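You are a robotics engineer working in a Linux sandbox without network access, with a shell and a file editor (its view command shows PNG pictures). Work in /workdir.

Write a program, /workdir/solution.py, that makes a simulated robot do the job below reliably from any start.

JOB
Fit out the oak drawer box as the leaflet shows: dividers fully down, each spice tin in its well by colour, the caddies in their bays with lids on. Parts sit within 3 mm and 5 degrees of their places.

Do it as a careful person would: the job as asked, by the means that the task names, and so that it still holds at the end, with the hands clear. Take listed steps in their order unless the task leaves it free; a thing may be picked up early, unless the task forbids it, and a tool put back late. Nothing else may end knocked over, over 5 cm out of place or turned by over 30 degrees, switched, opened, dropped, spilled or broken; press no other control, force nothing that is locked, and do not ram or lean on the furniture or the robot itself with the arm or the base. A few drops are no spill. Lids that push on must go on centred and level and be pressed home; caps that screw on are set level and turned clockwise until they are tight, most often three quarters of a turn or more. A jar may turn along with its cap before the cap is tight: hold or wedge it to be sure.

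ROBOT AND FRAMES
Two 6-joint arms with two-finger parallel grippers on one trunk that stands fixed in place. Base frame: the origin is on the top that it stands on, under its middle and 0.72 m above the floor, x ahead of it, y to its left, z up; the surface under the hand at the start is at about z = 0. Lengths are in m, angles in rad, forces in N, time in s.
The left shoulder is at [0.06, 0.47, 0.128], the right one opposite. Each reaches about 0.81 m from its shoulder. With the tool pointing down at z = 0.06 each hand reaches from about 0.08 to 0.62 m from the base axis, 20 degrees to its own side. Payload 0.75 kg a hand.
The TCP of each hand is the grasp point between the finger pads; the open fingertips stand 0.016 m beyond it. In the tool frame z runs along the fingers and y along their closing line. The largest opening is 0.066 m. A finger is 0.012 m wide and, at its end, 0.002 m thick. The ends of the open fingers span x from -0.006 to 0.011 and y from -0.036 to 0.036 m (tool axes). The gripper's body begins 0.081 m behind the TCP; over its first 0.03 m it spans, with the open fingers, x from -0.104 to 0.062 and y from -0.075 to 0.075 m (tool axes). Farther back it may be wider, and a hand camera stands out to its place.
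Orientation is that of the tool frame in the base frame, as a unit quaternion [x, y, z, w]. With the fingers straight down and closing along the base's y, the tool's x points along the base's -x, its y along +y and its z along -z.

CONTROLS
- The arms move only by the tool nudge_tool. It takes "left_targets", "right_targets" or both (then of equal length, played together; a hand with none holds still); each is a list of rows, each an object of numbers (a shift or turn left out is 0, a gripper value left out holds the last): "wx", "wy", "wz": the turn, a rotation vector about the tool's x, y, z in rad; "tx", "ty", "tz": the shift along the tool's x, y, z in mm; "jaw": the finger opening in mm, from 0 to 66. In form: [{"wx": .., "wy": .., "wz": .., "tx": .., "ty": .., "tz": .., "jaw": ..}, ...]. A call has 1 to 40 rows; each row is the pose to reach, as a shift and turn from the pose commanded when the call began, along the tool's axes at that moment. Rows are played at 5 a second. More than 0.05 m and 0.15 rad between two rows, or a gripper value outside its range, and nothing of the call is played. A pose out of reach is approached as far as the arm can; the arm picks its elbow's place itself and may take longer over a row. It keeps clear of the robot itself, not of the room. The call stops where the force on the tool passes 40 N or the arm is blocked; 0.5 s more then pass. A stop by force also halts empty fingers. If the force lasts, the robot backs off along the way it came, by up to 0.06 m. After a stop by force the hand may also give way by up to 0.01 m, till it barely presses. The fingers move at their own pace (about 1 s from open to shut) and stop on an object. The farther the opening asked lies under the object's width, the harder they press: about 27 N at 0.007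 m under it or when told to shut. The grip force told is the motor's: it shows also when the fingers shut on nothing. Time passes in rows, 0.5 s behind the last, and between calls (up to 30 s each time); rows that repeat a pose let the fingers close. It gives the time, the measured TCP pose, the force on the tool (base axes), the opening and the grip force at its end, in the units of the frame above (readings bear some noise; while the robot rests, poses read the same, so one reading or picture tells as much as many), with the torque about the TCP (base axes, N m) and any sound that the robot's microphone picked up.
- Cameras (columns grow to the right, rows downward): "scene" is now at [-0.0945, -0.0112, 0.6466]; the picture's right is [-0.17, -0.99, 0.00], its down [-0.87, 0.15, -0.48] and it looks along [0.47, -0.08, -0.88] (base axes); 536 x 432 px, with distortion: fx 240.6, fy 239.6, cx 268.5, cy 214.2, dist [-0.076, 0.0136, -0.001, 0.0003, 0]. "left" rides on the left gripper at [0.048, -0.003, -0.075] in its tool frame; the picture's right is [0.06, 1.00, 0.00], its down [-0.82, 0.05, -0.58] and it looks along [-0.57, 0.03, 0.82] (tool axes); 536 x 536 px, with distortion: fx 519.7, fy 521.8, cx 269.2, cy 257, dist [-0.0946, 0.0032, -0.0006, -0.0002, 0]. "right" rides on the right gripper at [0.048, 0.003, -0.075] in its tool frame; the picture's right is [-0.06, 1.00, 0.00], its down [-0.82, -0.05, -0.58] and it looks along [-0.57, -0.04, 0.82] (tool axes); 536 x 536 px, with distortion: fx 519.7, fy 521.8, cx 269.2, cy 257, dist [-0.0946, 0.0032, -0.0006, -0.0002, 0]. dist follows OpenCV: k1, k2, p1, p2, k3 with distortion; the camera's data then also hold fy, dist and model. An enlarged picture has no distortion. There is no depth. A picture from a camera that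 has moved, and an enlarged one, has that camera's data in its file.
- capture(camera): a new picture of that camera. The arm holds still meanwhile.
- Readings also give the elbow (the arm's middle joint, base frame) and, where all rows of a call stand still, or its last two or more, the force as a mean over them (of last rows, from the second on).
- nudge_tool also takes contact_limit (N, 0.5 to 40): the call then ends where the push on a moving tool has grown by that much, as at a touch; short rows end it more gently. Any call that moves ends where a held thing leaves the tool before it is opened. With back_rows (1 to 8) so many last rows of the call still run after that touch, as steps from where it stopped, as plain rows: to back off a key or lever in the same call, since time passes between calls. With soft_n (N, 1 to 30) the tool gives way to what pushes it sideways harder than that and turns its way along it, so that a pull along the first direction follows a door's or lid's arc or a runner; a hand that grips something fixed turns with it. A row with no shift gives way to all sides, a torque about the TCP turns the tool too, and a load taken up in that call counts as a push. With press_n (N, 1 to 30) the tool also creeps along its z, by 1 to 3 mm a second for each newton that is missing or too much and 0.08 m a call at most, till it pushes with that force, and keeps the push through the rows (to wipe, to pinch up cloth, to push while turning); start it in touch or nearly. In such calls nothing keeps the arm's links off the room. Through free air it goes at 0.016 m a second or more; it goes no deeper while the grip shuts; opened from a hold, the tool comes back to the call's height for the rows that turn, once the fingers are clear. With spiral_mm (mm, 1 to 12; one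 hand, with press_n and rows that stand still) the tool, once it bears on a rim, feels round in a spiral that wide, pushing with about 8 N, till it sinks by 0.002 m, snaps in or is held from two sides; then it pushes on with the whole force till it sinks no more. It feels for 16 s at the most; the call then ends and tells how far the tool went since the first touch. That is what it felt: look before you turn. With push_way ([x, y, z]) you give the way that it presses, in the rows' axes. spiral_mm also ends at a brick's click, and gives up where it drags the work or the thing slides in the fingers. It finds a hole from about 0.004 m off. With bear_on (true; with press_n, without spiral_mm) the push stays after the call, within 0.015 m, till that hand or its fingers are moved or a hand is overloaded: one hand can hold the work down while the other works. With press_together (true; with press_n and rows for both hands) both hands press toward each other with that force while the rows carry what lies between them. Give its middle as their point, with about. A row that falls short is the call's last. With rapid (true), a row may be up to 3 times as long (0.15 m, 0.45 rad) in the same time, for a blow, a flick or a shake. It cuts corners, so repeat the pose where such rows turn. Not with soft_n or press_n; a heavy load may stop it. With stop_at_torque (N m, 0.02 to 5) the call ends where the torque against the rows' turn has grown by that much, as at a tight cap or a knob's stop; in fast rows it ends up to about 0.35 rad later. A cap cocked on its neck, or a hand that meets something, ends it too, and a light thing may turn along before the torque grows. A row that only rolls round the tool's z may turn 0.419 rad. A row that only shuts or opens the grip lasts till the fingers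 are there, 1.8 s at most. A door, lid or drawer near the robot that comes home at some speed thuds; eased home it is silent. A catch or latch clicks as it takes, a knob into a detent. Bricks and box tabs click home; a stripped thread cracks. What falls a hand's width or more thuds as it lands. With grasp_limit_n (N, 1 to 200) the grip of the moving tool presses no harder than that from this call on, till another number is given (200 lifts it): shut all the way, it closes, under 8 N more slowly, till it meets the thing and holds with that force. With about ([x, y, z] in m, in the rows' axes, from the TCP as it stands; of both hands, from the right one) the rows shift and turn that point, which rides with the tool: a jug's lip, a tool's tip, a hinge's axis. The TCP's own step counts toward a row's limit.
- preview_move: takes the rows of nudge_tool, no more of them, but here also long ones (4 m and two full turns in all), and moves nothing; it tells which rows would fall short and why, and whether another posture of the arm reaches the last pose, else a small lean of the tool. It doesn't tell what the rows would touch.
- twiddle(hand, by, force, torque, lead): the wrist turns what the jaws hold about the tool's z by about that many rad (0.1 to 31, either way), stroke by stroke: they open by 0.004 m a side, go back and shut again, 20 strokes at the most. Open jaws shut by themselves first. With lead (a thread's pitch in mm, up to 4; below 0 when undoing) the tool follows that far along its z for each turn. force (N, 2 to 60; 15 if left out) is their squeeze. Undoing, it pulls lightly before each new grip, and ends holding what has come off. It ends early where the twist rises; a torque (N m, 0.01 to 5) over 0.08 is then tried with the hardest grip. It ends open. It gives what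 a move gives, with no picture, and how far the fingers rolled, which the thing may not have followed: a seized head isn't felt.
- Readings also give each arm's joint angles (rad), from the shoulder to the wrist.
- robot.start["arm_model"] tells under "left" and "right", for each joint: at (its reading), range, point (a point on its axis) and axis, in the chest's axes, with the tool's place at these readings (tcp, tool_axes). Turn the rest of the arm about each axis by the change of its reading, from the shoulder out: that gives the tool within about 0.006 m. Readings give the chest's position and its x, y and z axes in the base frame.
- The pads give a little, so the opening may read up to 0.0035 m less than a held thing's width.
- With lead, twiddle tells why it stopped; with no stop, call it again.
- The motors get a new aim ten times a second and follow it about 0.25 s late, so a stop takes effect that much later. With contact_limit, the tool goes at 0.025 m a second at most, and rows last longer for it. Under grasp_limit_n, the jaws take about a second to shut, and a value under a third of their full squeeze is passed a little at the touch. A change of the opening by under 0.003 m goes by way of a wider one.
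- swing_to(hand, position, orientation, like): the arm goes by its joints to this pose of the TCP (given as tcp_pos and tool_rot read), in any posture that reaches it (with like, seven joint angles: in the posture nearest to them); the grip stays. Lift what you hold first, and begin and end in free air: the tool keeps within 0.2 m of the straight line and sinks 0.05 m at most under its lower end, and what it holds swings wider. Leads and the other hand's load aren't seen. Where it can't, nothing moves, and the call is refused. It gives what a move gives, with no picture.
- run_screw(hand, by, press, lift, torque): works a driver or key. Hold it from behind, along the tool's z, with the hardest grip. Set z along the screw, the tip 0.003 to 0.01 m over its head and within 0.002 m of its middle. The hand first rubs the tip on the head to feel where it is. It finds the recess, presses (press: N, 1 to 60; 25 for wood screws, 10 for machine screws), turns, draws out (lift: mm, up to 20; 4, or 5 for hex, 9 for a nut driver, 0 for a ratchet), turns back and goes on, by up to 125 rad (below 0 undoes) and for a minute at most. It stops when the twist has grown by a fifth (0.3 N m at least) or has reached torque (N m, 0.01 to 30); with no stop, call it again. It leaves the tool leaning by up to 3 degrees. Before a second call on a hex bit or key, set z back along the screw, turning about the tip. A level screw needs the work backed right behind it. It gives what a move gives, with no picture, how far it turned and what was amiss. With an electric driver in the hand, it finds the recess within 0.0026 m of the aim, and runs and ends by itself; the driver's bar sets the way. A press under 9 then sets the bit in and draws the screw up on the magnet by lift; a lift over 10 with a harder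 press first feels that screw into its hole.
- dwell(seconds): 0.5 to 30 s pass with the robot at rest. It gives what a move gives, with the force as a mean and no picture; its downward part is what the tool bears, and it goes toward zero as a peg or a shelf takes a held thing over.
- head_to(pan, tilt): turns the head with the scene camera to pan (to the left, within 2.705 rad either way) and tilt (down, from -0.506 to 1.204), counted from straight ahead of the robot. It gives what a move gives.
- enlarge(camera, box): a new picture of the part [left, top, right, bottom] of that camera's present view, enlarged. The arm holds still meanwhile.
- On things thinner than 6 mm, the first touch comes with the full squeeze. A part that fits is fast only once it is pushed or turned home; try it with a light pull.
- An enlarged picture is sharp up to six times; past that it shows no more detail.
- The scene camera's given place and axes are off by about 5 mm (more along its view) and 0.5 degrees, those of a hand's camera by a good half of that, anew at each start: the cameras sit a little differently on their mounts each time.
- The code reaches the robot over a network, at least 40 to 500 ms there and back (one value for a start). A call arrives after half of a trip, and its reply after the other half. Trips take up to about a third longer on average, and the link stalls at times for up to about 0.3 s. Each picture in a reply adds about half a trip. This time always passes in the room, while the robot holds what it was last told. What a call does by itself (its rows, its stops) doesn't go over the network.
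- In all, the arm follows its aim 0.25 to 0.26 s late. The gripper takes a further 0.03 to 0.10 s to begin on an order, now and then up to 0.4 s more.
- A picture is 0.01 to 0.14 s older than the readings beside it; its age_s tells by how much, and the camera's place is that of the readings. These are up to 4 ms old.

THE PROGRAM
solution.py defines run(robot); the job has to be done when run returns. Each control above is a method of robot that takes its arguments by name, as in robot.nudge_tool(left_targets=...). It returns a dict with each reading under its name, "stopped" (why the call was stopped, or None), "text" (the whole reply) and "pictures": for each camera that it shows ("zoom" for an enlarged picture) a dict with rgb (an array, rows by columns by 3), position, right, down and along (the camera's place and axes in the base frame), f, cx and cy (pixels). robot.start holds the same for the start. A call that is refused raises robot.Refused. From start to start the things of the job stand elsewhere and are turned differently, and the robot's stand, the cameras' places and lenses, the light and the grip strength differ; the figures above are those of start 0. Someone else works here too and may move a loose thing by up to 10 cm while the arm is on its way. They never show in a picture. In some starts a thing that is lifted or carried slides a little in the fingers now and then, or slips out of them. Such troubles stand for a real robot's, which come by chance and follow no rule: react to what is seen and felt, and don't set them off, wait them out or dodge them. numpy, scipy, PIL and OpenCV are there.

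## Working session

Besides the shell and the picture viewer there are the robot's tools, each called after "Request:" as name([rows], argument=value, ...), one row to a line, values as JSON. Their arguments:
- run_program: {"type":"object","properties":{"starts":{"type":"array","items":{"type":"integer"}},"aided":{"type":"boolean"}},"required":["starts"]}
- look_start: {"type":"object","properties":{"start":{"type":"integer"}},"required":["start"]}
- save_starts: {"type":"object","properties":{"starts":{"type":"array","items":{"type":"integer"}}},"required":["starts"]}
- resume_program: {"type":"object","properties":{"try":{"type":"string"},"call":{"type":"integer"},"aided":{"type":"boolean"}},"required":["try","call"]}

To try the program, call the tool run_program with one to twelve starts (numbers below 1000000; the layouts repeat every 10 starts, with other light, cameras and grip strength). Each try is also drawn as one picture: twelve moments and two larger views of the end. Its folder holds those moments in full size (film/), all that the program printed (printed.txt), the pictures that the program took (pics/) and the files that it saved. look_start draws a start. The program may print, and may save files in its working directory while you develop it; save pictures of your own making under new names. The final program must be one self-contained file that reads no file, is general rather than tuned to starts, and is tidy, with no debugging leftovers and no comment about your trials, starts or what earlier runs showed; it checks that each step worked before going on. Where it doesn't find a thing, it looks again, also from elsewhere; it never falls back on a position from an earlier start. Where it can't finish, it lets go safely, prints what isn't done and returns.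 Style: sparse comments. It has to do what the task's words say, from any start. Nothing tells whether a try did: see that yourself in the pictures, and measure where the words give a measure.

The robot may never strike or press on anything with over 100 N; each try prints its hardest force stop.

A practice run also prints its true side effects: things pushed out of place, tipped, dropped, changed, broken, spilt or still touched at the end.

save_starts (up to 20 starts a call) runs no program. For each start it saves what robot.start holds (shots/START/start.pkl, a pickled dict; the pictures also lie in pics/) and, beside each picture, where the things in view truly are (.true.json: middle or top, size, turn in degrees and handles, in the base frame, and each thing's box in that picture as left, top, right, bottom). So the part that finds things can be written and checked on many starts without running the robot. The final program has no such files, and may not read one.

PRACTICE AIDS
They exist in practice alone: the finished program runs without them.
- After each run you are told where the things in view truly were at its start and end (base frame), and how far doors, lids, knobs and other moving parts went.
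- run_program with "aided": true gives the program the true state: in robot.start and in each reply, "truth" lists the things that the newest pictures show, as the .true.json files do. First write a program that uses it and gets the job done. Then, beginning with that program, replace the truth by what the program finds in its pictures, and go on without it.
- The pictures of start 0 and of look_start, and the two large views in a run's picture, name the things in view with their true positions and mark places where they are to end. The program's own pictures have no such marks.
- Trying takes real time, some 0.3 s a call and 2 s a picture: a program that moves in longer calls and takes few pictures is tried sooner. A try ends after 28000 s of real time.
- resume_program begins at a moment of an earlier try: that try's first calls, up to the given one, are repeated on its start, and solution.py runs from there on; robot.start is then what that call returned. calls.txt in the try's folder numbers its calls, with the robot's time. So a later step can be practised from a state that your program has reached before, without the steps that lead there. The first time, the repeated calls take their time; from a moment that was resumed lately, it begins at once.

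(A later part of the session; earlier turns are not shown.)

Request:
run_program(starts=[209,130,131,132,133,134,135,136,137,138], aided=true)

```text
start 209: the program ran to its end; ended at 1489 s after 797 calls; force stops 0; side effects: none; picture: runs/031_start209/film.png
truly, at the start (base frame, m): oak drawer box middle [0.282, -0.008, 0.039], turned -77.0 degrees; dark grooved divider middle [0.355, 0.195, 0.026], turned -90.0 degrees; twin slot divider middle [0.355, 0.235, 0.026], turned 0.0 degrees; cross divider middle [0.355, 0.315, 0.026], turned -90.0 degrees; cross divider middle [0.355, 0.275, 0.026], turned -90.0 degrees; dark spice rack middle [0.231, -0.243, 0.011], turned -87.0 degrees; red paprika tin middle [0.427, -0.317, 0.03], turned 14.0 degrees; yellow turmeric tin middle [0.221, -0.328, 0.03], turned 180.0 degrees; green oregano tin middle [0.359, -0.364, 0.03], turned -95.0 degrees; white salt tin middle [0.259, -0.402, 0.03], turned -87.0 degrees; black pepper tin middle [0.281, -0.329, 0.03], turned -92.0 degrees; oak caddy middle [0.479, 0.551, 0.027], turned 1.0 degrees; caddy lid middle [0.466, -0.419, 0.013], turned -89.0 degrees; oak caddy middle [0.559, -0.024, 0.027], turned -46.0 degrees; caddy lid middle [0.343, -0.547, 0.013], turned -137.0 degrees; oak caddy middle [0.251, 0.524, 0.027], turned 177.0 degrees
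truly, at the end (base frame, m): oak drawer box middle [0.282, -0.008, 0.039], turned -77.0 degrees; dark grooved divider middle [0.273, -0.078, 0.03], turned -77.0 degrees; twin slot divider middle [0.272, 0.024, 0.03], turned -76.0 degrees; cross divider middle [0.242, 0.051, 0.03], turned -76.0 degrees; cross divider middle [0.257, -0.014, 0.03], turned -77.0 degrees; dark spice rack middle [0.281, -0.11, 0.021], turned -76.0 degrees; red paprika tin middle [0.193, -0.132, 0.04], turned 114.0 degrees; yellow turmeric tin middle [0.236, -0.12, 0.04], turned -48.0 degrees; green oregano tin middle [0.281, -0.109, 0.04], turned 39.0 degrees; white salt tin middle [0.325, -0.098, 0.04], turned 47.0 degrees; black pepper tin middle [0.37, -0.089, 0.04], turned 86.0 degrees; oak caddy middle [0.335, -0.029, 0.037], turned 103.0 degrees; caddy lid middle [0.336, -0.029, 0.071], turned -77.0 degrees; oak caddy middle [0.319, 0.036, 0.037], turned 103.0 degrees; caddy lid middle [0.307, 0.102, 0.071], turned 103.0 degrees; oak caddy middle [0.306, 0.101, 0.037], turned 103.0 degrees
black tin: let go for practice
red tin: let go for practice
caddy 2: let go for practice
lid 3: let go for practice
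The drawer box is fitted out.
real 2216 robot 1473 pics 356 calls 797

start 130: the program ran to its end; ended at 1508 s after 785 calls; force stops 0; side effects: none; picture: runs/031_start130/film.png
truly, at the start (base frame, m): oak drawer box middle [0.354, -0.122, 0.039], turned -89.0 degrees; dark grooved divider middle [0.355, 0.095, 0.026], turned -90.0 degrees; twin slot divider middle [0.355, 0.135, 0.026], turned 0.0 degrees; cross divider middle [0.355, 0.215, 0.026], turned -90.0 degrees; cross divider middle [0.355, 0.175, 0.026], turned -90.0 degrees; dark spice rack middle [0.357, -0.325, 0.011], turned -93.0 degrees; red paprika tin middle [0.45, -0.404, 0.03], turned 2.0 degrees; yellow turmeric tin middle [0.333, -0.6, 0.03], turned -66.0 degrees; green oregano tin middle [0.296, -0.406, 0.03], turned -74.0 degrees; white salt tin middle [0.341, -0.494, 0.03], turned -102.0 degrees; black pepper tin middle [0.17, -0.37, 0.03], turned 48.0 degrees; oak caddy middle [0.242, 0.369, 0.027], turned -13.0 degrees; caddy lid middle [0.444, -0.494, 0.013], turned -30.0 degrees; oak caddy middle [0.566, 0.234, 0.027], turned 29.0 degrees; caddy lid middle [0.464, -0.672, 0.013], turned -179.0 degrees; oak caddy middle [0.537, 0.418, 0.027], turned 115.0 degrees
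truly, at the end (base frame, m): oak drawer box middle [0.288, -0.121, 0.039], turned -88.0 degrees; dark grooved divider middle [0.265, -0.188, 0.03], turned -88.0 degrees; twin slot divider middle [0.285, -0.087, 0.03], turned -88.0 degrees; cross divider middle [0.263, -0.122, 0.03], turned -88.0 degrees; cross divider middle [0.26, -0.056, 0.03], turned -88.0 degrees; dark spice rack middle [0.266, -0.22, 0.021], turned -88.0 degrees; red paprika tin middle [0.173, -0.223, 0.04], turned 115.0 degrees; yellow turmeric tin middle [0.22, -0.222, 0.04], turned 133.0 degrees; green oregano tin middle [0.265, -0.221, 0.04], turned 50.0 degrees; white salt tin middle [0.311, -0.219, 0.04], turned 99.0 degrees; black pepper tin middle [0.358, -0.217, 0.04], turned 36.0 degrees; oak caddy middle [0.334, -0.086, 0.037], turned 92.0 degrees; caddy lid middle [0.331, -0.019, 0.071], turned -87.0 degrees; oak caddy middle [0.331, -0.019, 0.037], turned 93.0 degrees; caddy lid middle [0.334, -0.086, 0.071], turned 92.0 degrees; oak caddy middle [0.335, -0.151, 0.037], turned 92.0 degrees
dark divider: lost sight of it or of the box
twin divider: stopped in row 9 (left hand): the held thing left the tool
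rack: stopped in row 10 (right hand): the held thing left the tool
white tin: stopped in row 10 (right hand): the held thing left the tool
yellow tin: let go for practice
red tin: let go for practice
caddy 3: let go for practice
lid 3: let go for practice
The drawer box is fitted out.
real 2293 robot 1492 pics 373 calls 785

start 131: the program ran to its end; ended at 893 s after 410 calls; force stops 0; side effects: od salt is still touched; picture: runs/031_start131/film.png
truly, at the start (base frame, m): oak drawer box middle [0.271, -0.12, 0.039], turned -96.0 degrees; dark grooved divider middle [0.355, 0.095, 0.026], turned -90.0 degrees; twin slot divider middle [0.355, 0.135, 0.026], turned 0.0 degrees; cross divider middle [0.355, 0.215, 0.026], turned -90.0 degrees; cross divider middle [0.355, 0.175, 0.026], turned -90.0 degrees; dark spice rack middle [0.306, -0.348, 0.011], turned -89.0 degrees; red paprika tin middle [0.486, -0.405, 0.03], turned -108.0 degrees; yellow turmeric tin middle [0.238, -0.501, 0.03], turned 2.0 degrees; green oregano tin middle [0.412, -0.439, 0.03], turned -97.0 degrees; white salt tin middle [0.334, -0.496, 0.03], turned -2.0 degrees; black pepper tin middle [0.273, -0.439, 0.03], turned -89.0 degrees; caddy lid middle [0.441, -0.511, 0.013], turned -92.0 degrees; oak caddy middle [0.445, 0.344, 0.027], turned 125.0 degrees; caddy lid middle [0.381, -0.613, 0.013], turned -108.0 degrees; oak caddy middle [0.258, 0.414, 0.027], turned 14.0 degrees; caddy lid middle [0.262, -0.606, 0.013], turned -26.0 degrees
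truly, at the end (base frame, m): oak drawer box middle [0.271, -0.12, 0.039], turned -96.0 degrees; dark grooved divider middle [0.24, -0.183, 0.03], turned -96.0 degrees; twin slot divider middle [0.274, -0.086, 0.03], turned -96.0 degrees; cross divider middle [0.246, -0.117, 0.03], turned -96.0 degrees; cross divider middle [0.254, -0.051, 0.03], turned -96.0 degrees; dark spice rack middle [0.235, -0.215, 0.021], turned -96.0 degrees; red paprika tin middle [0.486, -0.405, 0.03], turned -108.0 degrees; yellow turmeric tin middle [0.238, -0.501, 0.03], turned 2.0 degrees; green oregano tin middle [0.412, -0.439, 0.03], turned -97.0 degrees; white salt tin middle [0.007, 0.089, 0.115], turned 9.0 degrees; black pepper tin middle [0.327, -0.226, 0.04], turned -119.0 degrees; oak caddy middle [0.375, 0.451, 0.027], turned -74.0 degrees; caddy lid middle [0.441, -0.511, 0.013], turned -92.0 degrees; oak caddy middle [0.445, 0.344, 0.027], turned 125.0 degrees; caddy lid middle [0.381, -0.613, 0.013], turned -108.0 degrees; oak caddy middle [0.258, 0.414, 0.027], turned 14.0 degrees
black tin: let go for practice
white tin: it is not where it was
white tin: let go for practice
white tin: the left arm fell short
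white tin: the left arm fell short
white tin: the left arm fell short
white tin: the left arm fell short
white tin: the left arm fell short
white tin: the left arm fell short
white tin: the left arm fell short
white tin: the left arm fell short
white tin: the left arm fell short
white tin: the left arm fell short
white tin: the left arm fell short
left arm: the left arm fell short
left arm: the left arm fell short
left arm: the left arm fell short
Not done: white tin, green tin, yellow tin, red tin, caddy 1, caddy 2, caddy 3, lid 1, lid 2, lid 3
real 1365 robot 893 pics 186 calls 410

start 132: the program ran to its end; ended at 1144 s after 633 calls; force stops 0; side effects: none; picture: runs/031_start132/film.png
truly, at the start (base frame, m): oak drawer box middle [0.306, -0.014, 0.039], turned -87.0 degrees; dark grooved divider middle [0.355, 0.195, 0.026], turned -90.0 degrees; twin slot divider middle [0.355, 0.235, 0.026], turned 0.0 degrees; cross divider middle [0.355, 0.315, 0.026], turned -90.0 degrees; cross divider middle [0.355, 0.275, 0.026], turned -90.0 degrees; dark spice rack middle [0.323, -0.23, 0.011], turned -86.0 degrees; red paprika tin middle [0.457, -0.334, 0.03], turned -89.0 degrees; yellow turmeric tin middle [0.201, -0.401, 0.03], turned -61.0 degrees; green oregano tin middle [0.323, -0.32, 0.03], turned 0.0 degrees; white salt tin middle [0.313, -0.425, 0.03], turned -40.0 degrees; black pepper tin middle [0.141, -0.246, 0.03], turned 84.0 degrees; oak caddy middle [0.361, 0.409, 0.027], turned -59.0 degrees; caddy lid middle [0.424, -0.44, 0.013], turned -94.0 degrees; oak caddy middle [0.573, 0.257, 0.027], turned 166.0 degrees; caddy lid middle [0.35, -0.563, 0.013], turned -54.0 degrees; oak caddy middle [0.467, 0.434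, 0.027], turned -167.0 degrees
truly, at the end (base frame, m): oak drawer box middle [0.306, -0.014, 0.039], turned -87.0 degrees; dark grooved divider middle [0.285, -0.081, 0.03], turned -87.0 degrees; twin slot divider middle [0.302, 0.02, 0.03], turned -86.0 degrees; cross divider middle [0.28, -0.016, 0.03], turned -87.0 degrees; cross divider middle [0.276, 0.051, 0.03], turned -87.0 degrees; dark spice rack middle [0.286, -0.113, 0.021], turned -87.0 degrees; red paprika tin middle [0.195, -0.12, 0.04], turned -71.0 degrees; yellow turmeric tin middle [0.239, -0.116, 0.04], turned -59.0 degrees; green oregano tin middle [0.285, -0.114, 0.04], turned 16.0 degrees; white salt tin middle [0.332, -0.111, 0.04], turned 83.0 degrees; black pepper tin middle [0.377, -0.109, 0.04], turned 23.0 degrees; oak caddy middle [0.355, -0.044, 0.037], turned 93.0 degrees; caddy lid middle [0.352, 0.022, 0.071], turned -87.0 degrees; oak caddy middle [0.346, 0.089, 0.037], turned -87.0 degrees; caddy lid middle [0.347, 0.09, 0.071], turned 93.0 degrees; oak caddy middle [0.351, 0.022, 0.037], turned -87.0 degrees
rack: stopped in row 16 (right hand): the held thing left the tool
black tin: let go for practice
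green tin: let go for practice
caddy 1: let go for practice
lid 1: let go for practice
The drawer box is fitted out.
real 1772 robot 1131 pics 291 calls 633

start 133: the program ran to its end; ended at 1558 s after 785 calls; force stops 0; side effects: none; picture: runs/031_start133/film.png
truly, at the start (base frame, m): oak drawer box middle [0.342, -0.032, 0.039], turned -92.0 degrees; dark grooved divider middle [0.355, 0.195, 0.026], turned -90.0 degrees; twin slot divider middle [0.355, 0.235, 0.026], turned 0.0 degrees; cross divider middle [0.355, 0.315, 0.026], turned -90.0 degrees; cross divider middle [0.355, 0.275, 0.026], turned -90.0 degrees; dark spice rack middle [0.342, -0.234, 0.011], turned -90.0 degrees; red paprika tin middle [0.477, -0.386, 0.03], turned -110.0 degrees; yellow turmeric tin middle [0.228, -0.407, 0.03], turned 118.0 degrees; green oregano tin middle [0.407, -0.343, 0.03], turned 69.0 degrees; white salt tin middle [0.385, -0.441, 0.03], turned 127.0 degrees; black pepper tin middle [0.309, -0.345, 0.03], turned -121.0 degrees; oak caddy middle [0.349, 0.391, 0.027], turned 137.0 degrees; caddy lid middle [0.466, -0.478, 0.013], turned 168.0 degrees; oak caddy middle [0.235, 0.513, 0.027], turned 178.0 degrees; caddy lid middle [0.484, -0.584, 0.013], turned 87.0 degrees; oak caddy middle [0.393, 0.53, 0.027], turned -166.0 degrees
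truly, at the end (base frame, m): oak drawer box middle [0.342, -0.032, 0.039], turned -92.0 degrees; dark grooved divider middle [0.315, -0.098, 0.03], turned -92.0 degrees; twin slot divider middle [0.341, 0.001, 0.03], turned -92.0 degrees; cross divider middle [0.317, -0.031, 0.03], turned -92.0 degrees; cross divider middle [0.319, 0.034, 0.03], turned -92.0 degrees; dark spice rack middle [0.314, -0.13, 0.021], turned -92.0 degrees; red paprika tin middle [0.223, -0.127, 0.04], turned -96.0 degrees; yellow turmeric tin middle [0.269, -0.129, 0.04], turned -125.0 degrees; green oregano tin middle [0.314, -0.131, 0.04], turned -172.0 degrees; white salt tin middle [0.36, -0.132, 0.04], turned -115.0 degrees; black pepper tin middle [0.405, -0.133, 0.04], turned 122.0 degrees; oak caddy middle [0.391, 0.0, 0.037], turned 88.0 degrees; caddy lid middle [0.389, -0.066, 0.071], turned -92.0 degrees; oak caddy middle [0.389, -0.066, 0.037], turned 88.0 degrees; caddy lid middle [0.392, 0.0, 0.071], turned -92.0 degrees; oak caddy middle [0.394, 0.067, 0.037], turned 88.0 degrees
black tin: let go for practice
white tin: let go for practice
caddy 3: let go for practice
caddy 3: the left arm fell short
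caddy 3: the left arm fell short
caddy 3: the left arm fell short
caddy 3: no way to grip it
lid 1: let go for practice
lid 1: the grip missed
The drawer box is fitted out.
real 2266 robot 1542 pics 372 calls 785

start 134: the program ran to its end; ended at 1380 s after 762 calls; force stops 0; side effects: none; picture: runs/031_start134/film.png
truly, at the start (base frame, m): oak drawer box middle [0.314, -0.133, 0.039], turned -1.0 degrees; dark grooved divider middle [0.355, 0.095, 0.026], turned -90.0 degrees; twin slot divider middle [0.355, 0.135, 0.026], turned 0.0 degrees; cross divider middle [0.355, 0.215, 0.026], turned -90.0 degrees; cross divider middle [0.355, 0.175, 0.026], turned -90.0 degrees; dark spice rack middle [0.355, -0.335, 0.011], turned -90.0 degrees; red paprika tin middle [0.394, -0.416, 0.03], turned -173.0 degrees; yellow turmeric tin middle [0.117, -0.355, 0.03], turned -90.0 degrees; green oregano tin middle [0.228, -0.444, 0.03], turned 81.0 degrees; white salt tin middle [0.302, -0.556, 0.03], turned 68.0 degrees; black pepper tin middle [0.187, -0.376, 0.03], turned -43.0 degrees; oak caddy middle [0.56, 0.291, 0.027], turned -136.0 degrees; caddy lid middle [0.448, -0.486, 0.013], turned -86.0 degrees; oak caddy middle [0.406, 0.321, 0.027], turned 55.0 degrees; caddy lid middle [0.438, -0.621, 0.013], turned -91.0 degrees; oak caddy middle [0.203, 0.381, 0.027], turned 146.0 degrees
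truly, at the end (base frame, m): oak drawer box middle [0.314, -0.133, 0.039], turned -1.0 degrees; dark grooved divider middle [0.381, -0.159, 0.03], turned -1.0 degrees; twin slot divider middle [0.28, -0.134, 0.03], turned -1.0 degrees; cross divider middle [0.314, -0.158, 0.03], turned -1.0 degrees; cross divider middle [0.247, -0.157, 0.03], turned -1.0 degrees; dark spice rack middle [0.414, -0.161, 0.021], turned 179.0 degrees; red paprika tin middle [0.413, -0.252, 0.04], turned 105.0 degrees; yellow turmeric tin middle [0.413, -0.207, 0.04], turned -134.0 degrees; green oregano tin middle [0.415, -0.161, 0.04], turned 10.0 degrees; white salt tin middle [0.416, -0.114, 0.04], turned 126.0 degrees; black pepper tin middle [0.416, -0.069, 0.04], turned -179.0 degrees; oak caddy middle [0.283, -0.085, 0.037], turned 179.0 degrees; caddy lid middle [0.351, -0.087, 0.071], turned -1.0 degrees; oak caddy middle [0.217, -0.084, 0.037], turned -1.0 degrees; caddy lid middle [0.284, -0.085, 0.071], turned 179.0 degrees; oak caddy middle [0.35, -0.087, 0.037], turned -1.0 degrees
green tin: let go for practice
red tin: let go for practice
caddy 3: let go for practice
lid 2: let go for practice
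The drawer box is fitted out.
real 2108 robot 1365 pics 346 calls 762

start 135: the program ran to its end; ended at 1447 s after 730 calls; force stops 0; side effects: none; picture: runs/031_start135/film.png
truly, at the start (base frame, m): oak drawer box middle [0.302, -0.105, 0.039], turned -170.0 degrees; dark grooved divider middle [0.355, 0.095, 0.026], turned -90.0 degrees; twin slot divider middle [0.355, 0.135, 0.026], turned 0.0 degrees; cross divider middle [0.355, 0.215, 0.026], turned -90.0 degrees; cross divider middle [0.355, 0.175, 0.026], turned -90.0 degrees; dark spice rack middle [0.35, -0.344, 0.011], turned -93.0 degrees; red paprika tin middle [0.468, -0.417, 0.03], turned -93.0 degrees; yellow turmeric tin middle [0.266, -0.548, 0.03], turned 158.0 degrees; green oregano tin middle [0.374, -0.424, 0.03], turned -86.0 degrees; white salt tin middle [0.301, -0.459, 0.03], turned 88.0 degrees; black pepper tin middle [0.102, -0.349, 0.03], turned 144.0 degrees; oak caddy middle [0.53, 0.43, 0.027], turned 40.0 degrees; caddy lid middle [0.424, -0.513, 0.013], turned -82.0 degrees; oak caddy middle [0.491, 0.308, 0.027], turned -68.0 degrees; caddy lid middle [0.458, -0.629, 0.013], turned 165.0 degrees; oak caddy middle [0.219, 0.342, 0.027], turned 70.0 degrees
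truly, at the end (base frame, m): oak drawer box middle [0.302, -0.105, 0.039], turned -170.0 degrees; dark grooved divider middle [0.233, -0.091, 0.03], turned -170.0 degrees; twin slot divider middle [0.335, -0.097, 0.03], turned -170.0 degrees; cross divider middle [0.363, -0.069, 0.03], turned -170.0 degrees; cross divider middle [0.298, -0.08, 0.03], turned -170.0 degrees; dark spice rack middle [0.201, -0.098, 0.021], turned -170.0 degrees; red paprika tin middle [0.184, -0.008, 0.04], turned 128.0 degrees; yellow turmeric tin middle [0.194, -0.054, 0.04], turned -158.0 degrees; green oregano tin middle [0.2, -0.097, 0.04], turned -46.0 degrees; white salt tin middle [0.208, -0.143, 0.04], turned 143.0 degrees; black pepper tin middle [0.216, -0.188, 0.04], turned 140.0 degrees; oak caddy middle [0.41, -0.134, 0.037], turned 10.0 degrees; caddy lid middle [0.345, -0.146, 0.071], turned 10.0 degrees; oak caddy middle [0.279, -0.158, 0.037], turned 10.0 degrees; caddy lid middle [0.41, -0.134, 0.071], turned -170.0 degrees; oak caddy middle [0.344, -0.146, 0.037], turned -170.0 degrees
yellow tin: let go for practice
red tin: let go for practice
caddy 2: let go for practice
lid 1: let go for practice
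The drawer box is fitted out.
real 2250 robot 1429 pics 338 calls 730

start 136: the program ran to its end; ended at 1379 s after 693 calls; force stops 0; side effects: none; picture: runs/031_start136/film.png
truly, at the start (base frame, m): oak drawer box middle [0.265, -0.12, 0.039], turned -90.0 degrees; dark grooved divider middle [0.255, 0.095, 0.026], turned -90.0 degrees; twin slot divider middle [0.255, 0.135, 0.026], turned 0.0 degrees; cross divider middle [0.255, 0.215, 0.026], turned -90.0 degrees; cross divider middle [0.255, 0.175, 0.026], turned -90.0 degrees; dark spice rack middle [0.18, -0.324, 0.011], turned -94.0 degrees; red paprika tin middle [0.368, -0.344, 0.03], turned -88.0 degrees; yellow turmeric tin middle [0.191, -0.516, 0.03], turned 123.0 degrees; green oregano tin middle [0.21, -0.42, 0.03], turned 9.0 degrees; white salt tin middle [0.273, -0.557, 0.03], turned 149.0 degrees; black pepper tin middle [0.018, -0.315, 0.03], turned 109.0 degrees; oak caddy middle [0.059, 0.246, 0.027], turned -118.0 degrees; caddy lid middle [0.305, -0.436, 0.013], turned -59.0 degrees; oak caddy middle [0.44, 0.315, 0.027], turned -66.0 degrees; caddy lid middle [0.37, -0.608, 0.013], turned -158.0 degrees; oak caddy middle [0.27, 0.29, 0.027], turned 119.0 degrees
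truly, at the end (base frame, m): oak drawer box middle [0.265, -0.12, 0.039], turned -90.0 degrees; dark grooved divider middle [0.24, -0.187, 0.03], turned -90.0 degrees; twin slot divider middle [0.263, -0.086, 0.03], turned -90.0 degrees; cross divider middle [0.24, -0.119, 0.03], turned -90.0 degrees; cross divider middle [0.24, -0.054, 0.03], turned -90.0 degrees; dark spice rack middle [0.24, -0.219, 0.021], turned -90.0 degrees; red paprika tin middle [0.148, -0.219, 0.04], turned -88.0 degrees; yellow turmeric tin middle [0.193, -0.219, 0.04], turned -87.0 degrees; green oregano tin middle [0.241, -0.219, 0.04], turned 148.0 degrees; white salt tin middle [0.286, -0.22, 0.04], turned 171.0 degrees; black pepper tin middle [0.332, -0.219, 0.04], turned 34.0 degrees; oak caddy middle [0.313, -0.086, 0.037], turned -90.0 degrees; caddy lid middle [0.313, -0.02, 0.071], turned -91.0 degrees; oak caddy middle [0.312, -0.02, 0.037], turned -90.0 degrees; caddy lid middle [0.312, -0.153, 0.071], turned -90.0 degrees; oak caddy middle [0.313, -0.153, 0.037], turned 90.0 degrees
white tin: let go for practice
green tin: stopped in row 14 (right hand): the held thing left the tool
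caddy 2: let go for practice
caddy 3: stopped in row 36 (left hand): the held thing left the tool
lid 2: let go for practice
The drawer box is fitted out.
real 2246 robot 1359 pics 333 calls 693

start 137: the program ran to its end; ended at 1709 s after 803 calls; force stops 0; side effects: none; picture: runs/031_start137/film.png
truly, at the start (base frame, m): oak drawer box middle [0.337, -0.098, 0.039], turned -92.0 degrees; dark grooved divider middle [0.355, 0.095, 0.026], turned -90.0 degrees; twin slot divider middle [0.355, 0.135, 0.026], turned 0.0 degrees; cross divider middle [0.355, 0.215, 0.026], turned -90.0 degrees; cross divider middle [0.355, 0.175, 0.026], turned -90.0 degrees; dark spice rack middle [0.299, -0.311, 0.012], turned -88.0 degrees; red paprika tin middle [0.46, -0.352, 0.03], turned -119.0 degrees; yellow turmeric tin middle [0.217, -0.517, 0.03], turned -23.0 degrees; green oregano tin middle [0.386, -0.387, 0.03], turned -72.0 degrees; white salt tin middle [0.358, -0.478, 0.03], turned -145.0 degrees; black pepper tin middle [0.289, -0.492, 0.03], turned 109.0 degrees; oak caddy middle [0.288, 0.284, 0.027], turned -103.0 degrees; caddy lid middle [0.467, -0.48, 0.013], turned -74.0 degrees; oak caddy middle [0.541, 0.353, 0.027], turned 19.0 degrees; caddy lid middle [0.316, -0.63, 0.013], turned -168.0 degrees; oak caddy middle [0.309, 0.445, 0.027], turned 31.0 degrees
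truly, at the end (base frame, m): oak drawer box middle [0.337, -0.098, 0.039], turned -92.0 degrees; dark grooved divider middle [0.31, -0.163, 0.03], turned -92.0 degrees; twin slot divider middle [0.337, -0.065, 0.03], turned -92.0 degrees; cross divider middle [0.313, -0.097, 0.03], turned -92.0 degrees; cross divider middle [0.315, -0.031, 0.03], turned -92.0 degrees; dark spice rack middle [0.308, -0.196, 0.021], turned -93.0 degrees; red paprika tin middle [0.217, -0.193, 0.04], turned 102.0 degrees; yellow turmeric tin middle [0.263, -0.195, 0.04], turned 124.0 degrees; green oregano tin middle [0.308, -0.196, 0.04], turned 67.0 degrees; white salt tin middle [0.355, -0.198, 0.04], turned 45.0 degrees; black pepper tin middle [0.4, -0.2, 0.04], turned 121.0 degrees; oak caddy middle [0.384, -0.132, 0.037], turned -92.0 degrees; caddy lid middle [0.389, 0.0, 0.071], turned -92.0 degrees; oak caddy middle [0.389, 0.0, 0.037], turned -92.0 degrees; caddy lid middle [0.384, -0.131, 0.071], turned -93.0 degrees; oak caddy middle [0.387, -0.066, 0.037], turned 88.0 degrees
white tin: let go for practice
white tin: stopped in row 11 (right hand): the held thing left the tool
red tin: let go for practice
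red tin: it is not where it was
caddy 2: let go for practice
caddy 3: stopped in row 9 (right hand): the held thing left the tool
lid 1: let go for practice
The drawer box is fitted out.
real 2591 robot 1687 pics 374 calls 803

start 138: the program ran to its end; ended at 1594 s after 839 calls; force stops 1, the hardest at 45 N; side effects: none; picture: runs/031_start138/film.png
truly, at the start (base frame, m): oak drawer box middle [0.35, -0.123, 0.039], turned 174.0 degrees; dark grooved divider middle [0.355, 0.095, 0.026], turned -90.0 degrees; twin slot divider middle [0.355, 0.135, 0.026], turned 0.0 degrees; cross divider middle [0.355, 0.215, 0.026], turned -90.0 degrees; cross divider middle [0.355, 0.175, 0.026], turned -90.0 degrees; dark spice rack middle [0.347, -0.35, 0.011], turned -88.0 degrees; red paprika tin middle [0.443, -0.422, 0.03], turned -104.0 degrees; yellow turmeric tin middle [0.162, -0.36, 0.03], turned -43.0 degrees; green oregano tin middle [0.368, -0.456, 0.03], turned -85.0 degrees; white salt tin middle [0.327, -0.565, 0.03], turned 139.0 degrees; black pepper tin middle [0.249, -0.481, 0.03], turned 9.0 degrees; oak caddy middle [0.085, 0.297, 0.027], turned 6.0 degrees; caddy lid middle [0.424, -0.549, 0.013], turned 158.0 degrees; oak caddy middle [0.597, 0.25, 0.027], turned 44.0 degrees; caddy lid middle [0.452, -0.672, 0.013], turned 155.0 degrees; oak caddy middle [0.455, 0.315, 0.027], turned 5.0 degrees
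truly, at the end (base frame, m): oak drawer box middle [0.35, -0.123, 0.039], turned 174.0 degrees; dark grooved divider middle [0.286, -0.091, 0.03], turned 174.0 degrees; twin slot divider middle [0.384, -0.124, 0.03], turned 174.0 degrees; cross divider middle [0.419, -0.105, 0.03], turned 174.0 degrees; cross divider middle [0.352, -0.098, 0.03], turned 174.0 degrees; dark spice rack middle [0.252, -0.088, 0.021], turned 174.0 degrees; red paprika tin middle [0.262, 0.003, 0.04], turned 56.0 degrees; yellow turmeric tin middle [0.258, -0.042, 0.04], turned 28.0 degrees; green oregano tin middle [0.252, -0.087, 0.04], turned -43.0 degrees; white salt tin middle [0.248, -0.133, 0.04], turned -16.0 degrees; black pepper tin middle [0.243, -0.179, 0.04], turned 51.0 degrees; oak caddy middle [0.443, -0.179, 0.037], turned -6.0 degrees; caddy lid middle [0.312, -0.165, 0.071], turned 174.0 degrees; oak caddy middle [0.377, -0.173, 0.037], turned -6.0 degrees; caddy lid middle [0.443, -0.179, 0.071], turned 174.0 degrees; oak caddy middle [0.311, -0.165, 0.037], turned 174.0 degrees
black tin: it is not where it was
white tin: let go for practice
yellow tin: let go for practice
yellow tin: no way to grip it
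yellow tin: stopped (right hand): the held thing left the tool
caddy 1: let go for practice
caddy 3: stopped in row 28 (left hand): the force on the tool passed its limit at 45 N (the readings are from after the stop)
lid 1: let go for practice
The drawer box is fitted out.
real 2530 robot 1576 pics 406 calls 839
```

```bash
cd /workdir && ls && ls runs | tail -25 && wc -l src/*.py && cat build.sh lg.sh
```

```text
build.sh
crop.py
dev.py
drops.py
edit.py
hooks.py
inject.py
lg.sh
mont.py
p2.sh
pics
pre.py
pv.py
rows.py
runs
shots
sm.sh
solution.py
src
start0
tmp
until.py
wedge.py
029_start91
029_start93
029_start95
029_start97
029_start98
030_start200
030_start201
030_start202
030_start203
030_start204
030_start205
030_start206
030_start207
030_start208
030_start209
031_start130
031_start131
031_start132
031_start133
031_start134
031_start135
031_start136
031_start137
031_start138
031_start209
   143 src/a_geom.py
   363 src/b_vision.py
   149 src/c_parts.py
   175 src/d_find.py
   201 src/e_arm.py
   458 src/f_world.py
   450 src/g_plan.py
   542 src/h_job.py
  2481 total
#!/bin/sh
cd /workdir; cat src/*.py $@ > solution.py; python -m pyflakes solution.py 2>/dev/null | grep -v "redefinition\|unused" ; python -c "import ast;ast.parse(open('solution.py').read())"; wc -l solution.py
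#!/bin/sh
# lg.sh run from to [pattern]
awk -v a=$2 -v b=$3 '$1>=a && $1<=b' /workdir/runs/$1*/log.txt | grep -E "${4:-.}" | sed 's/  */ /g; s/-0\.0/0/g; s/\([( ]\)0\.0/\10/g' | cut -c1-${5:-200}
```

```bash
cd /workdir && cat src/e_arm.py
```

```text
# ---------------------------------------------------------------- the arms

DOWN = ry(math.pi)
OPEN = 66 * MM
JOINT_SIGNS = {"left": np.array([-1, 1, 1, -1, 1, -1]), "right": np.ones(6)}
JOINT_ERROR = np.array([0.015, 0.015, 0.015, 0.04, 0.04, 0.04])
BASE_ERROR = np.array([6, 5, 2]) * MM


class Trouble(Exception):
    """A step did not work."""


class Lost(Trouble):
    """The part is not where it was thought to be."""


class Dropped(Lost):
    """The part has left the fingers."""


class Stuck(Lost):
    """There is no way to grip the part as it seems to lie."""


class Blocked(Lost):
    """The hand has met something hard."""


def weight_torque(side, q):
    a, b, _, d, _ = links(side, q)
    masses = [(0.79, a, 0.21, 2), (0.73, b, 0.184, 3), (0.715, d, 0.1, 5)]
    axes = [(1, a, a[:3, 1]), (2, b, b[:3, 1]), (3, d, b[:3, 2]), (4, d, d[:3, 1])]
    torque = np.zeros(6)
    for kg, T, z, joints in masses:
        for j, pivot, axis in axes[:joints - 1]:
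            arm = T[:3, 3] + z * T[:3, 2] - pivot[:3, 3]
            torque[j] += 9.81 * kg * (axis[0] * arm[1] - axis[1] * arm[0])
    return torque


def arm_solids(side, H, q, jaw):
    upper, fore = links(side, q)[:2]
    fingers = [(FINGERS[k], H @ shift(y=k * jaw / 2)) for k in (-1, 1)]
    return fingers + [(PALM, H), (LENS, H), (FOREARM, fore), (UPPER_ARM, upper)]


def homeward(arm, H, distance):
    way = (SHOULDER[arm.name] - H[:3, 3])[:2]
    return shift(*way / np.linalg.norm(way) * distance) @ H


class Arm:
    """Moves one arm against its joints' friction and learns how its true pose differs from the readings."""

    def __init__(self, robot, side):
        self.robot, self.name, self.outward = robot, side, np.sign(SHOULDER[side][1])
        self.camera, self.wide = HAND_CAMERA[side], Picture(robot.start["pictures"][side], self)
        rng = np.random.default_rng(0)
        self.waves = rng.normal(size=(12, 6)) * [2.0, 2.0, 1.5, 1.0, 1.0, 1.0]
        self.squeeze = 15.0
        self.side_limit = 0.65  # how far to its side the room is known to be free
        self.read(robot.start)
        self.error = np.zeros(self.error_model(self.q).shape[1])
        self.error_cov = np.eye(len(self.error))
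        self.slack = np.zeros(6)
        self.shoulder_drag = np.zeros(3)
        self.command, self.jaw = forward(side, self.q), OPEN

    def read(self, reply):
        q = np.delete(reply[self.name + "_joint angles"], 2) * JOINT_SIGNS[self.name]
        finer = np.clip(reply[self.name + "_tcp_pos"] - forward(self.name, q)[:3, 3], -MM, MM)
        self.q = q + 0.7 * np.linalg.pinv(jacobian(self.name, q)[:3], 0.1) @ finer
        self.width = reply[self.name + "_grip_width"]
        self.squeeze = max(self.squeeze, reply[self.name + "_grip_force"])

    def error_model(self, q):
        """How joint offsets, sag, a shifted base and a smooth remainder move the TCP."""
        J, phase = jacobian(self.name, q), self.waves @ q
        smooth = np.r_[np.cos(phase), np.sin(phase)] / math.sqrt(len(phase))
        return np.c_[J * JOINT_ERROR, np.eye(6)[:, :3] * BASE_ERROR,
                     (J * weight_torque(self.name, q))[:, 1:5] * [0.0015, 0.002, 0.008, 0.008],
                     np.kron(smooth, np.diag([MM] * 3 + [0.004] * 3))]

    def true_pose(self, q):
        return moved(forward(self.name, q), self.error_model(q) @ self.error + self.slack)

    def at(self, poses=()):
        return poses[self.name] if self.name in poses else self.true_pose(self.q)

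    def spread(self):
        A = self.error_model(self.q)
        return A @ self.error_cov @ A.T + np.diag([0.5 * MM] * 3 + [0.002] * 3) ** 2

    def learn(self, H, cov):
        A, prior = self.error_model(self.q), self.spread()
        gain = self.error_cov @ A.T @ np.linalg.inv(prior)
        seen = gap(H, forward(self.name, self.q))
        self.error = self.error + gain @ (seen - A @ self.error)
        self.error_cov = self.error_cov - gain @ (prior - cov) @ gain.T
        self.slack = seen - A @ self.error

    def rough_joints(self, H):
        q = inverse(self.name, shift(*-self.error[6:9] * BASE_ERROR) @ H)
        return None if q is None else q - self.error[:6] * JOINT_ERROR

    def joints(self, H):
        """The joint readings at which the TCP truly is at H, or None."""
        q = self.rough_joints(H)
        for _ in range(3):
            if q is not None:
                q = inverse(self.name, moved(H, -self.error_model(q) @ self.error - self.slack))
        return q if q is not None and (q > Q_LOW).all() and (q < Q_HIGH).all() else None

    def solids(self, poses=()):
        return arm_solids(self.name, self.at(poses), self.q, self.width)

    def picture(self, points=None):
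        """A picture from the hand, enlarged if points are given. Its camera data refine the joint readings."""
        if points is None:
            picture = Picture(self.robot.capture(camera=self.name)["pictures"][self.name], self)
        else:
            picture = enlarged(self.robot, self.name, self.wide, apply(inv(self.at() @ self.camera), points))
        q = inverse(self.name, picture.cam @ inv(HAND_CAMERA[self.name]))
        if q is not None and np.abs(q - self.q).max() < 0.03:
            self.q = q
        picture.cam = self.at() @ self.camera
        return picture

    def lead(self, q, way):
        """How far the command must lie from q for joints that arrive there going the given way."""
        g = weight_torque(self.name, q)
        friction = np.array([2.5, 10 + 1.3 * abs(g[1]), 5.5, 1.8, 3, 2.5])
        lead = 0.001 * (g * [0, 3.4, 1.9, 12, 8, 0] + way * friction)
        lead[1] += self.shoulder_drag[int(way[1])]
        return lead

    def call(self, control, command, **arguments):
        try:
            reply = getattr(self.robot, control)(**arguments)
        except self.robot.Refused as refusal:
            raise Trouble(str(refusal))
        self.read(reply)
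        self.command = forward(self.name, self.q) if reply["stopped"] else command
        if reply["stopped"]:
            raise (Dropped if "left the tool" in reply["stopped"] else Blocked)(reply["stopped"].split(";")[0])
        reached = forward(self.name, self.q + self.lead(self.q, np.zeros(6)))
        if "out of reach" in reply["text"] and apart(reached, command)[0] > 3 * MM:
            self.command = reached
            if apart(reached, command)[0] > 12 * MM:
                raise Trouble(f"the {self.name} arm fell short")

    def swing(self, T):
        like = np.insert(inverse(self.name, T) * JOINT_SIGNS[self.name], 2, 0).tolist()
        self.call("swing_to", T, hand=self.name, position=T[:3, 3].tolist(), orientation=to_quat(T), like=like)

    def play(self, poses, jaws):
        for first in range(0, len(poses), 40):
            rows = []
            for T, jaw in zip(poses[first:first + 40], jaws[first:]):
                D = inv(self.command) @ T
                values = np.r_[rotvec(D[:3, :3]), D[:3, 3] / MM, min(66.0, max(0.0, jaw / MM))].tolist()
                rows.append(dict(zip(("wx", "wy", "wz", "tx", "ty", "tz", "jaw"), values)))
            self.jaw = jaw
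            self.call("nudge_tool", T, **{self.name + "_targets": rows})

    def grip(self, jaw, rows=5):
        self.play([self.command] * rows, [jaw] * rows)

    def follow(self, path, jaw=None, rest=2, anchor=False):
        """Takes the TCP through true poses, one a row, and then stops leaning on the friction.

        Rows are relative, so the command drifts; with anchor, the move ends on an absolute command.
        """
        aims, before, way = [], self.q, np.zeros(6)
        for H in path:
            nearby = (self.joints(homeward(self, H, d)) for d in ((0,) if H is path[-1] else (0, 0.005, 0.012, 0.025)))
            q = next((q for q in nearby if q is not None), None)
            if q is None:
                raise Trouble(f"out of the {self.name} arm's reach")
            moves = np.abs(q - before) > 1e-3
            way, before = np.where(moves, np.sign(q - before), way), np.where(moves, q, before)
            aims.append(forward(self.name, q + self.lead(q, way)))
        at_ease = forward(self.name, q + self.lead(q, 0 * way))
        aims += aims[-1:] * rest + [at_ease] * (rest > 0)
        self.play(aims, [self.jaw if jaw is None else jaw] * len(aims))
        if anchor:
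            self.swing(at_ease)
            self.shoulder_drag[int(way[1])] += 0.2 * abs(way[1]) * np.clip(q[1] - self.q[1], -0.006, 0.006)

    def settle(self, H, points, tolerance, tries=2):
        """Corrects the hand's pose, if possible without moving the stiff shoulder."""
        for _ in range(tries):
            miss = apply(self.at(), points) - apply(H, points)
            q = self.joints(H)
            if q is None or np.abs(miss * (1, 1, 0.6)).max() < tolerance:
                break
            rise = (self.q[1] - q[1]) / np.linalg.solve(jacobian(self.name, q), np.eye(6)[2])[1]
            self.follow([shift(z=rise * (abs(rise) < 1.3 * tolerance)) @ H])
```

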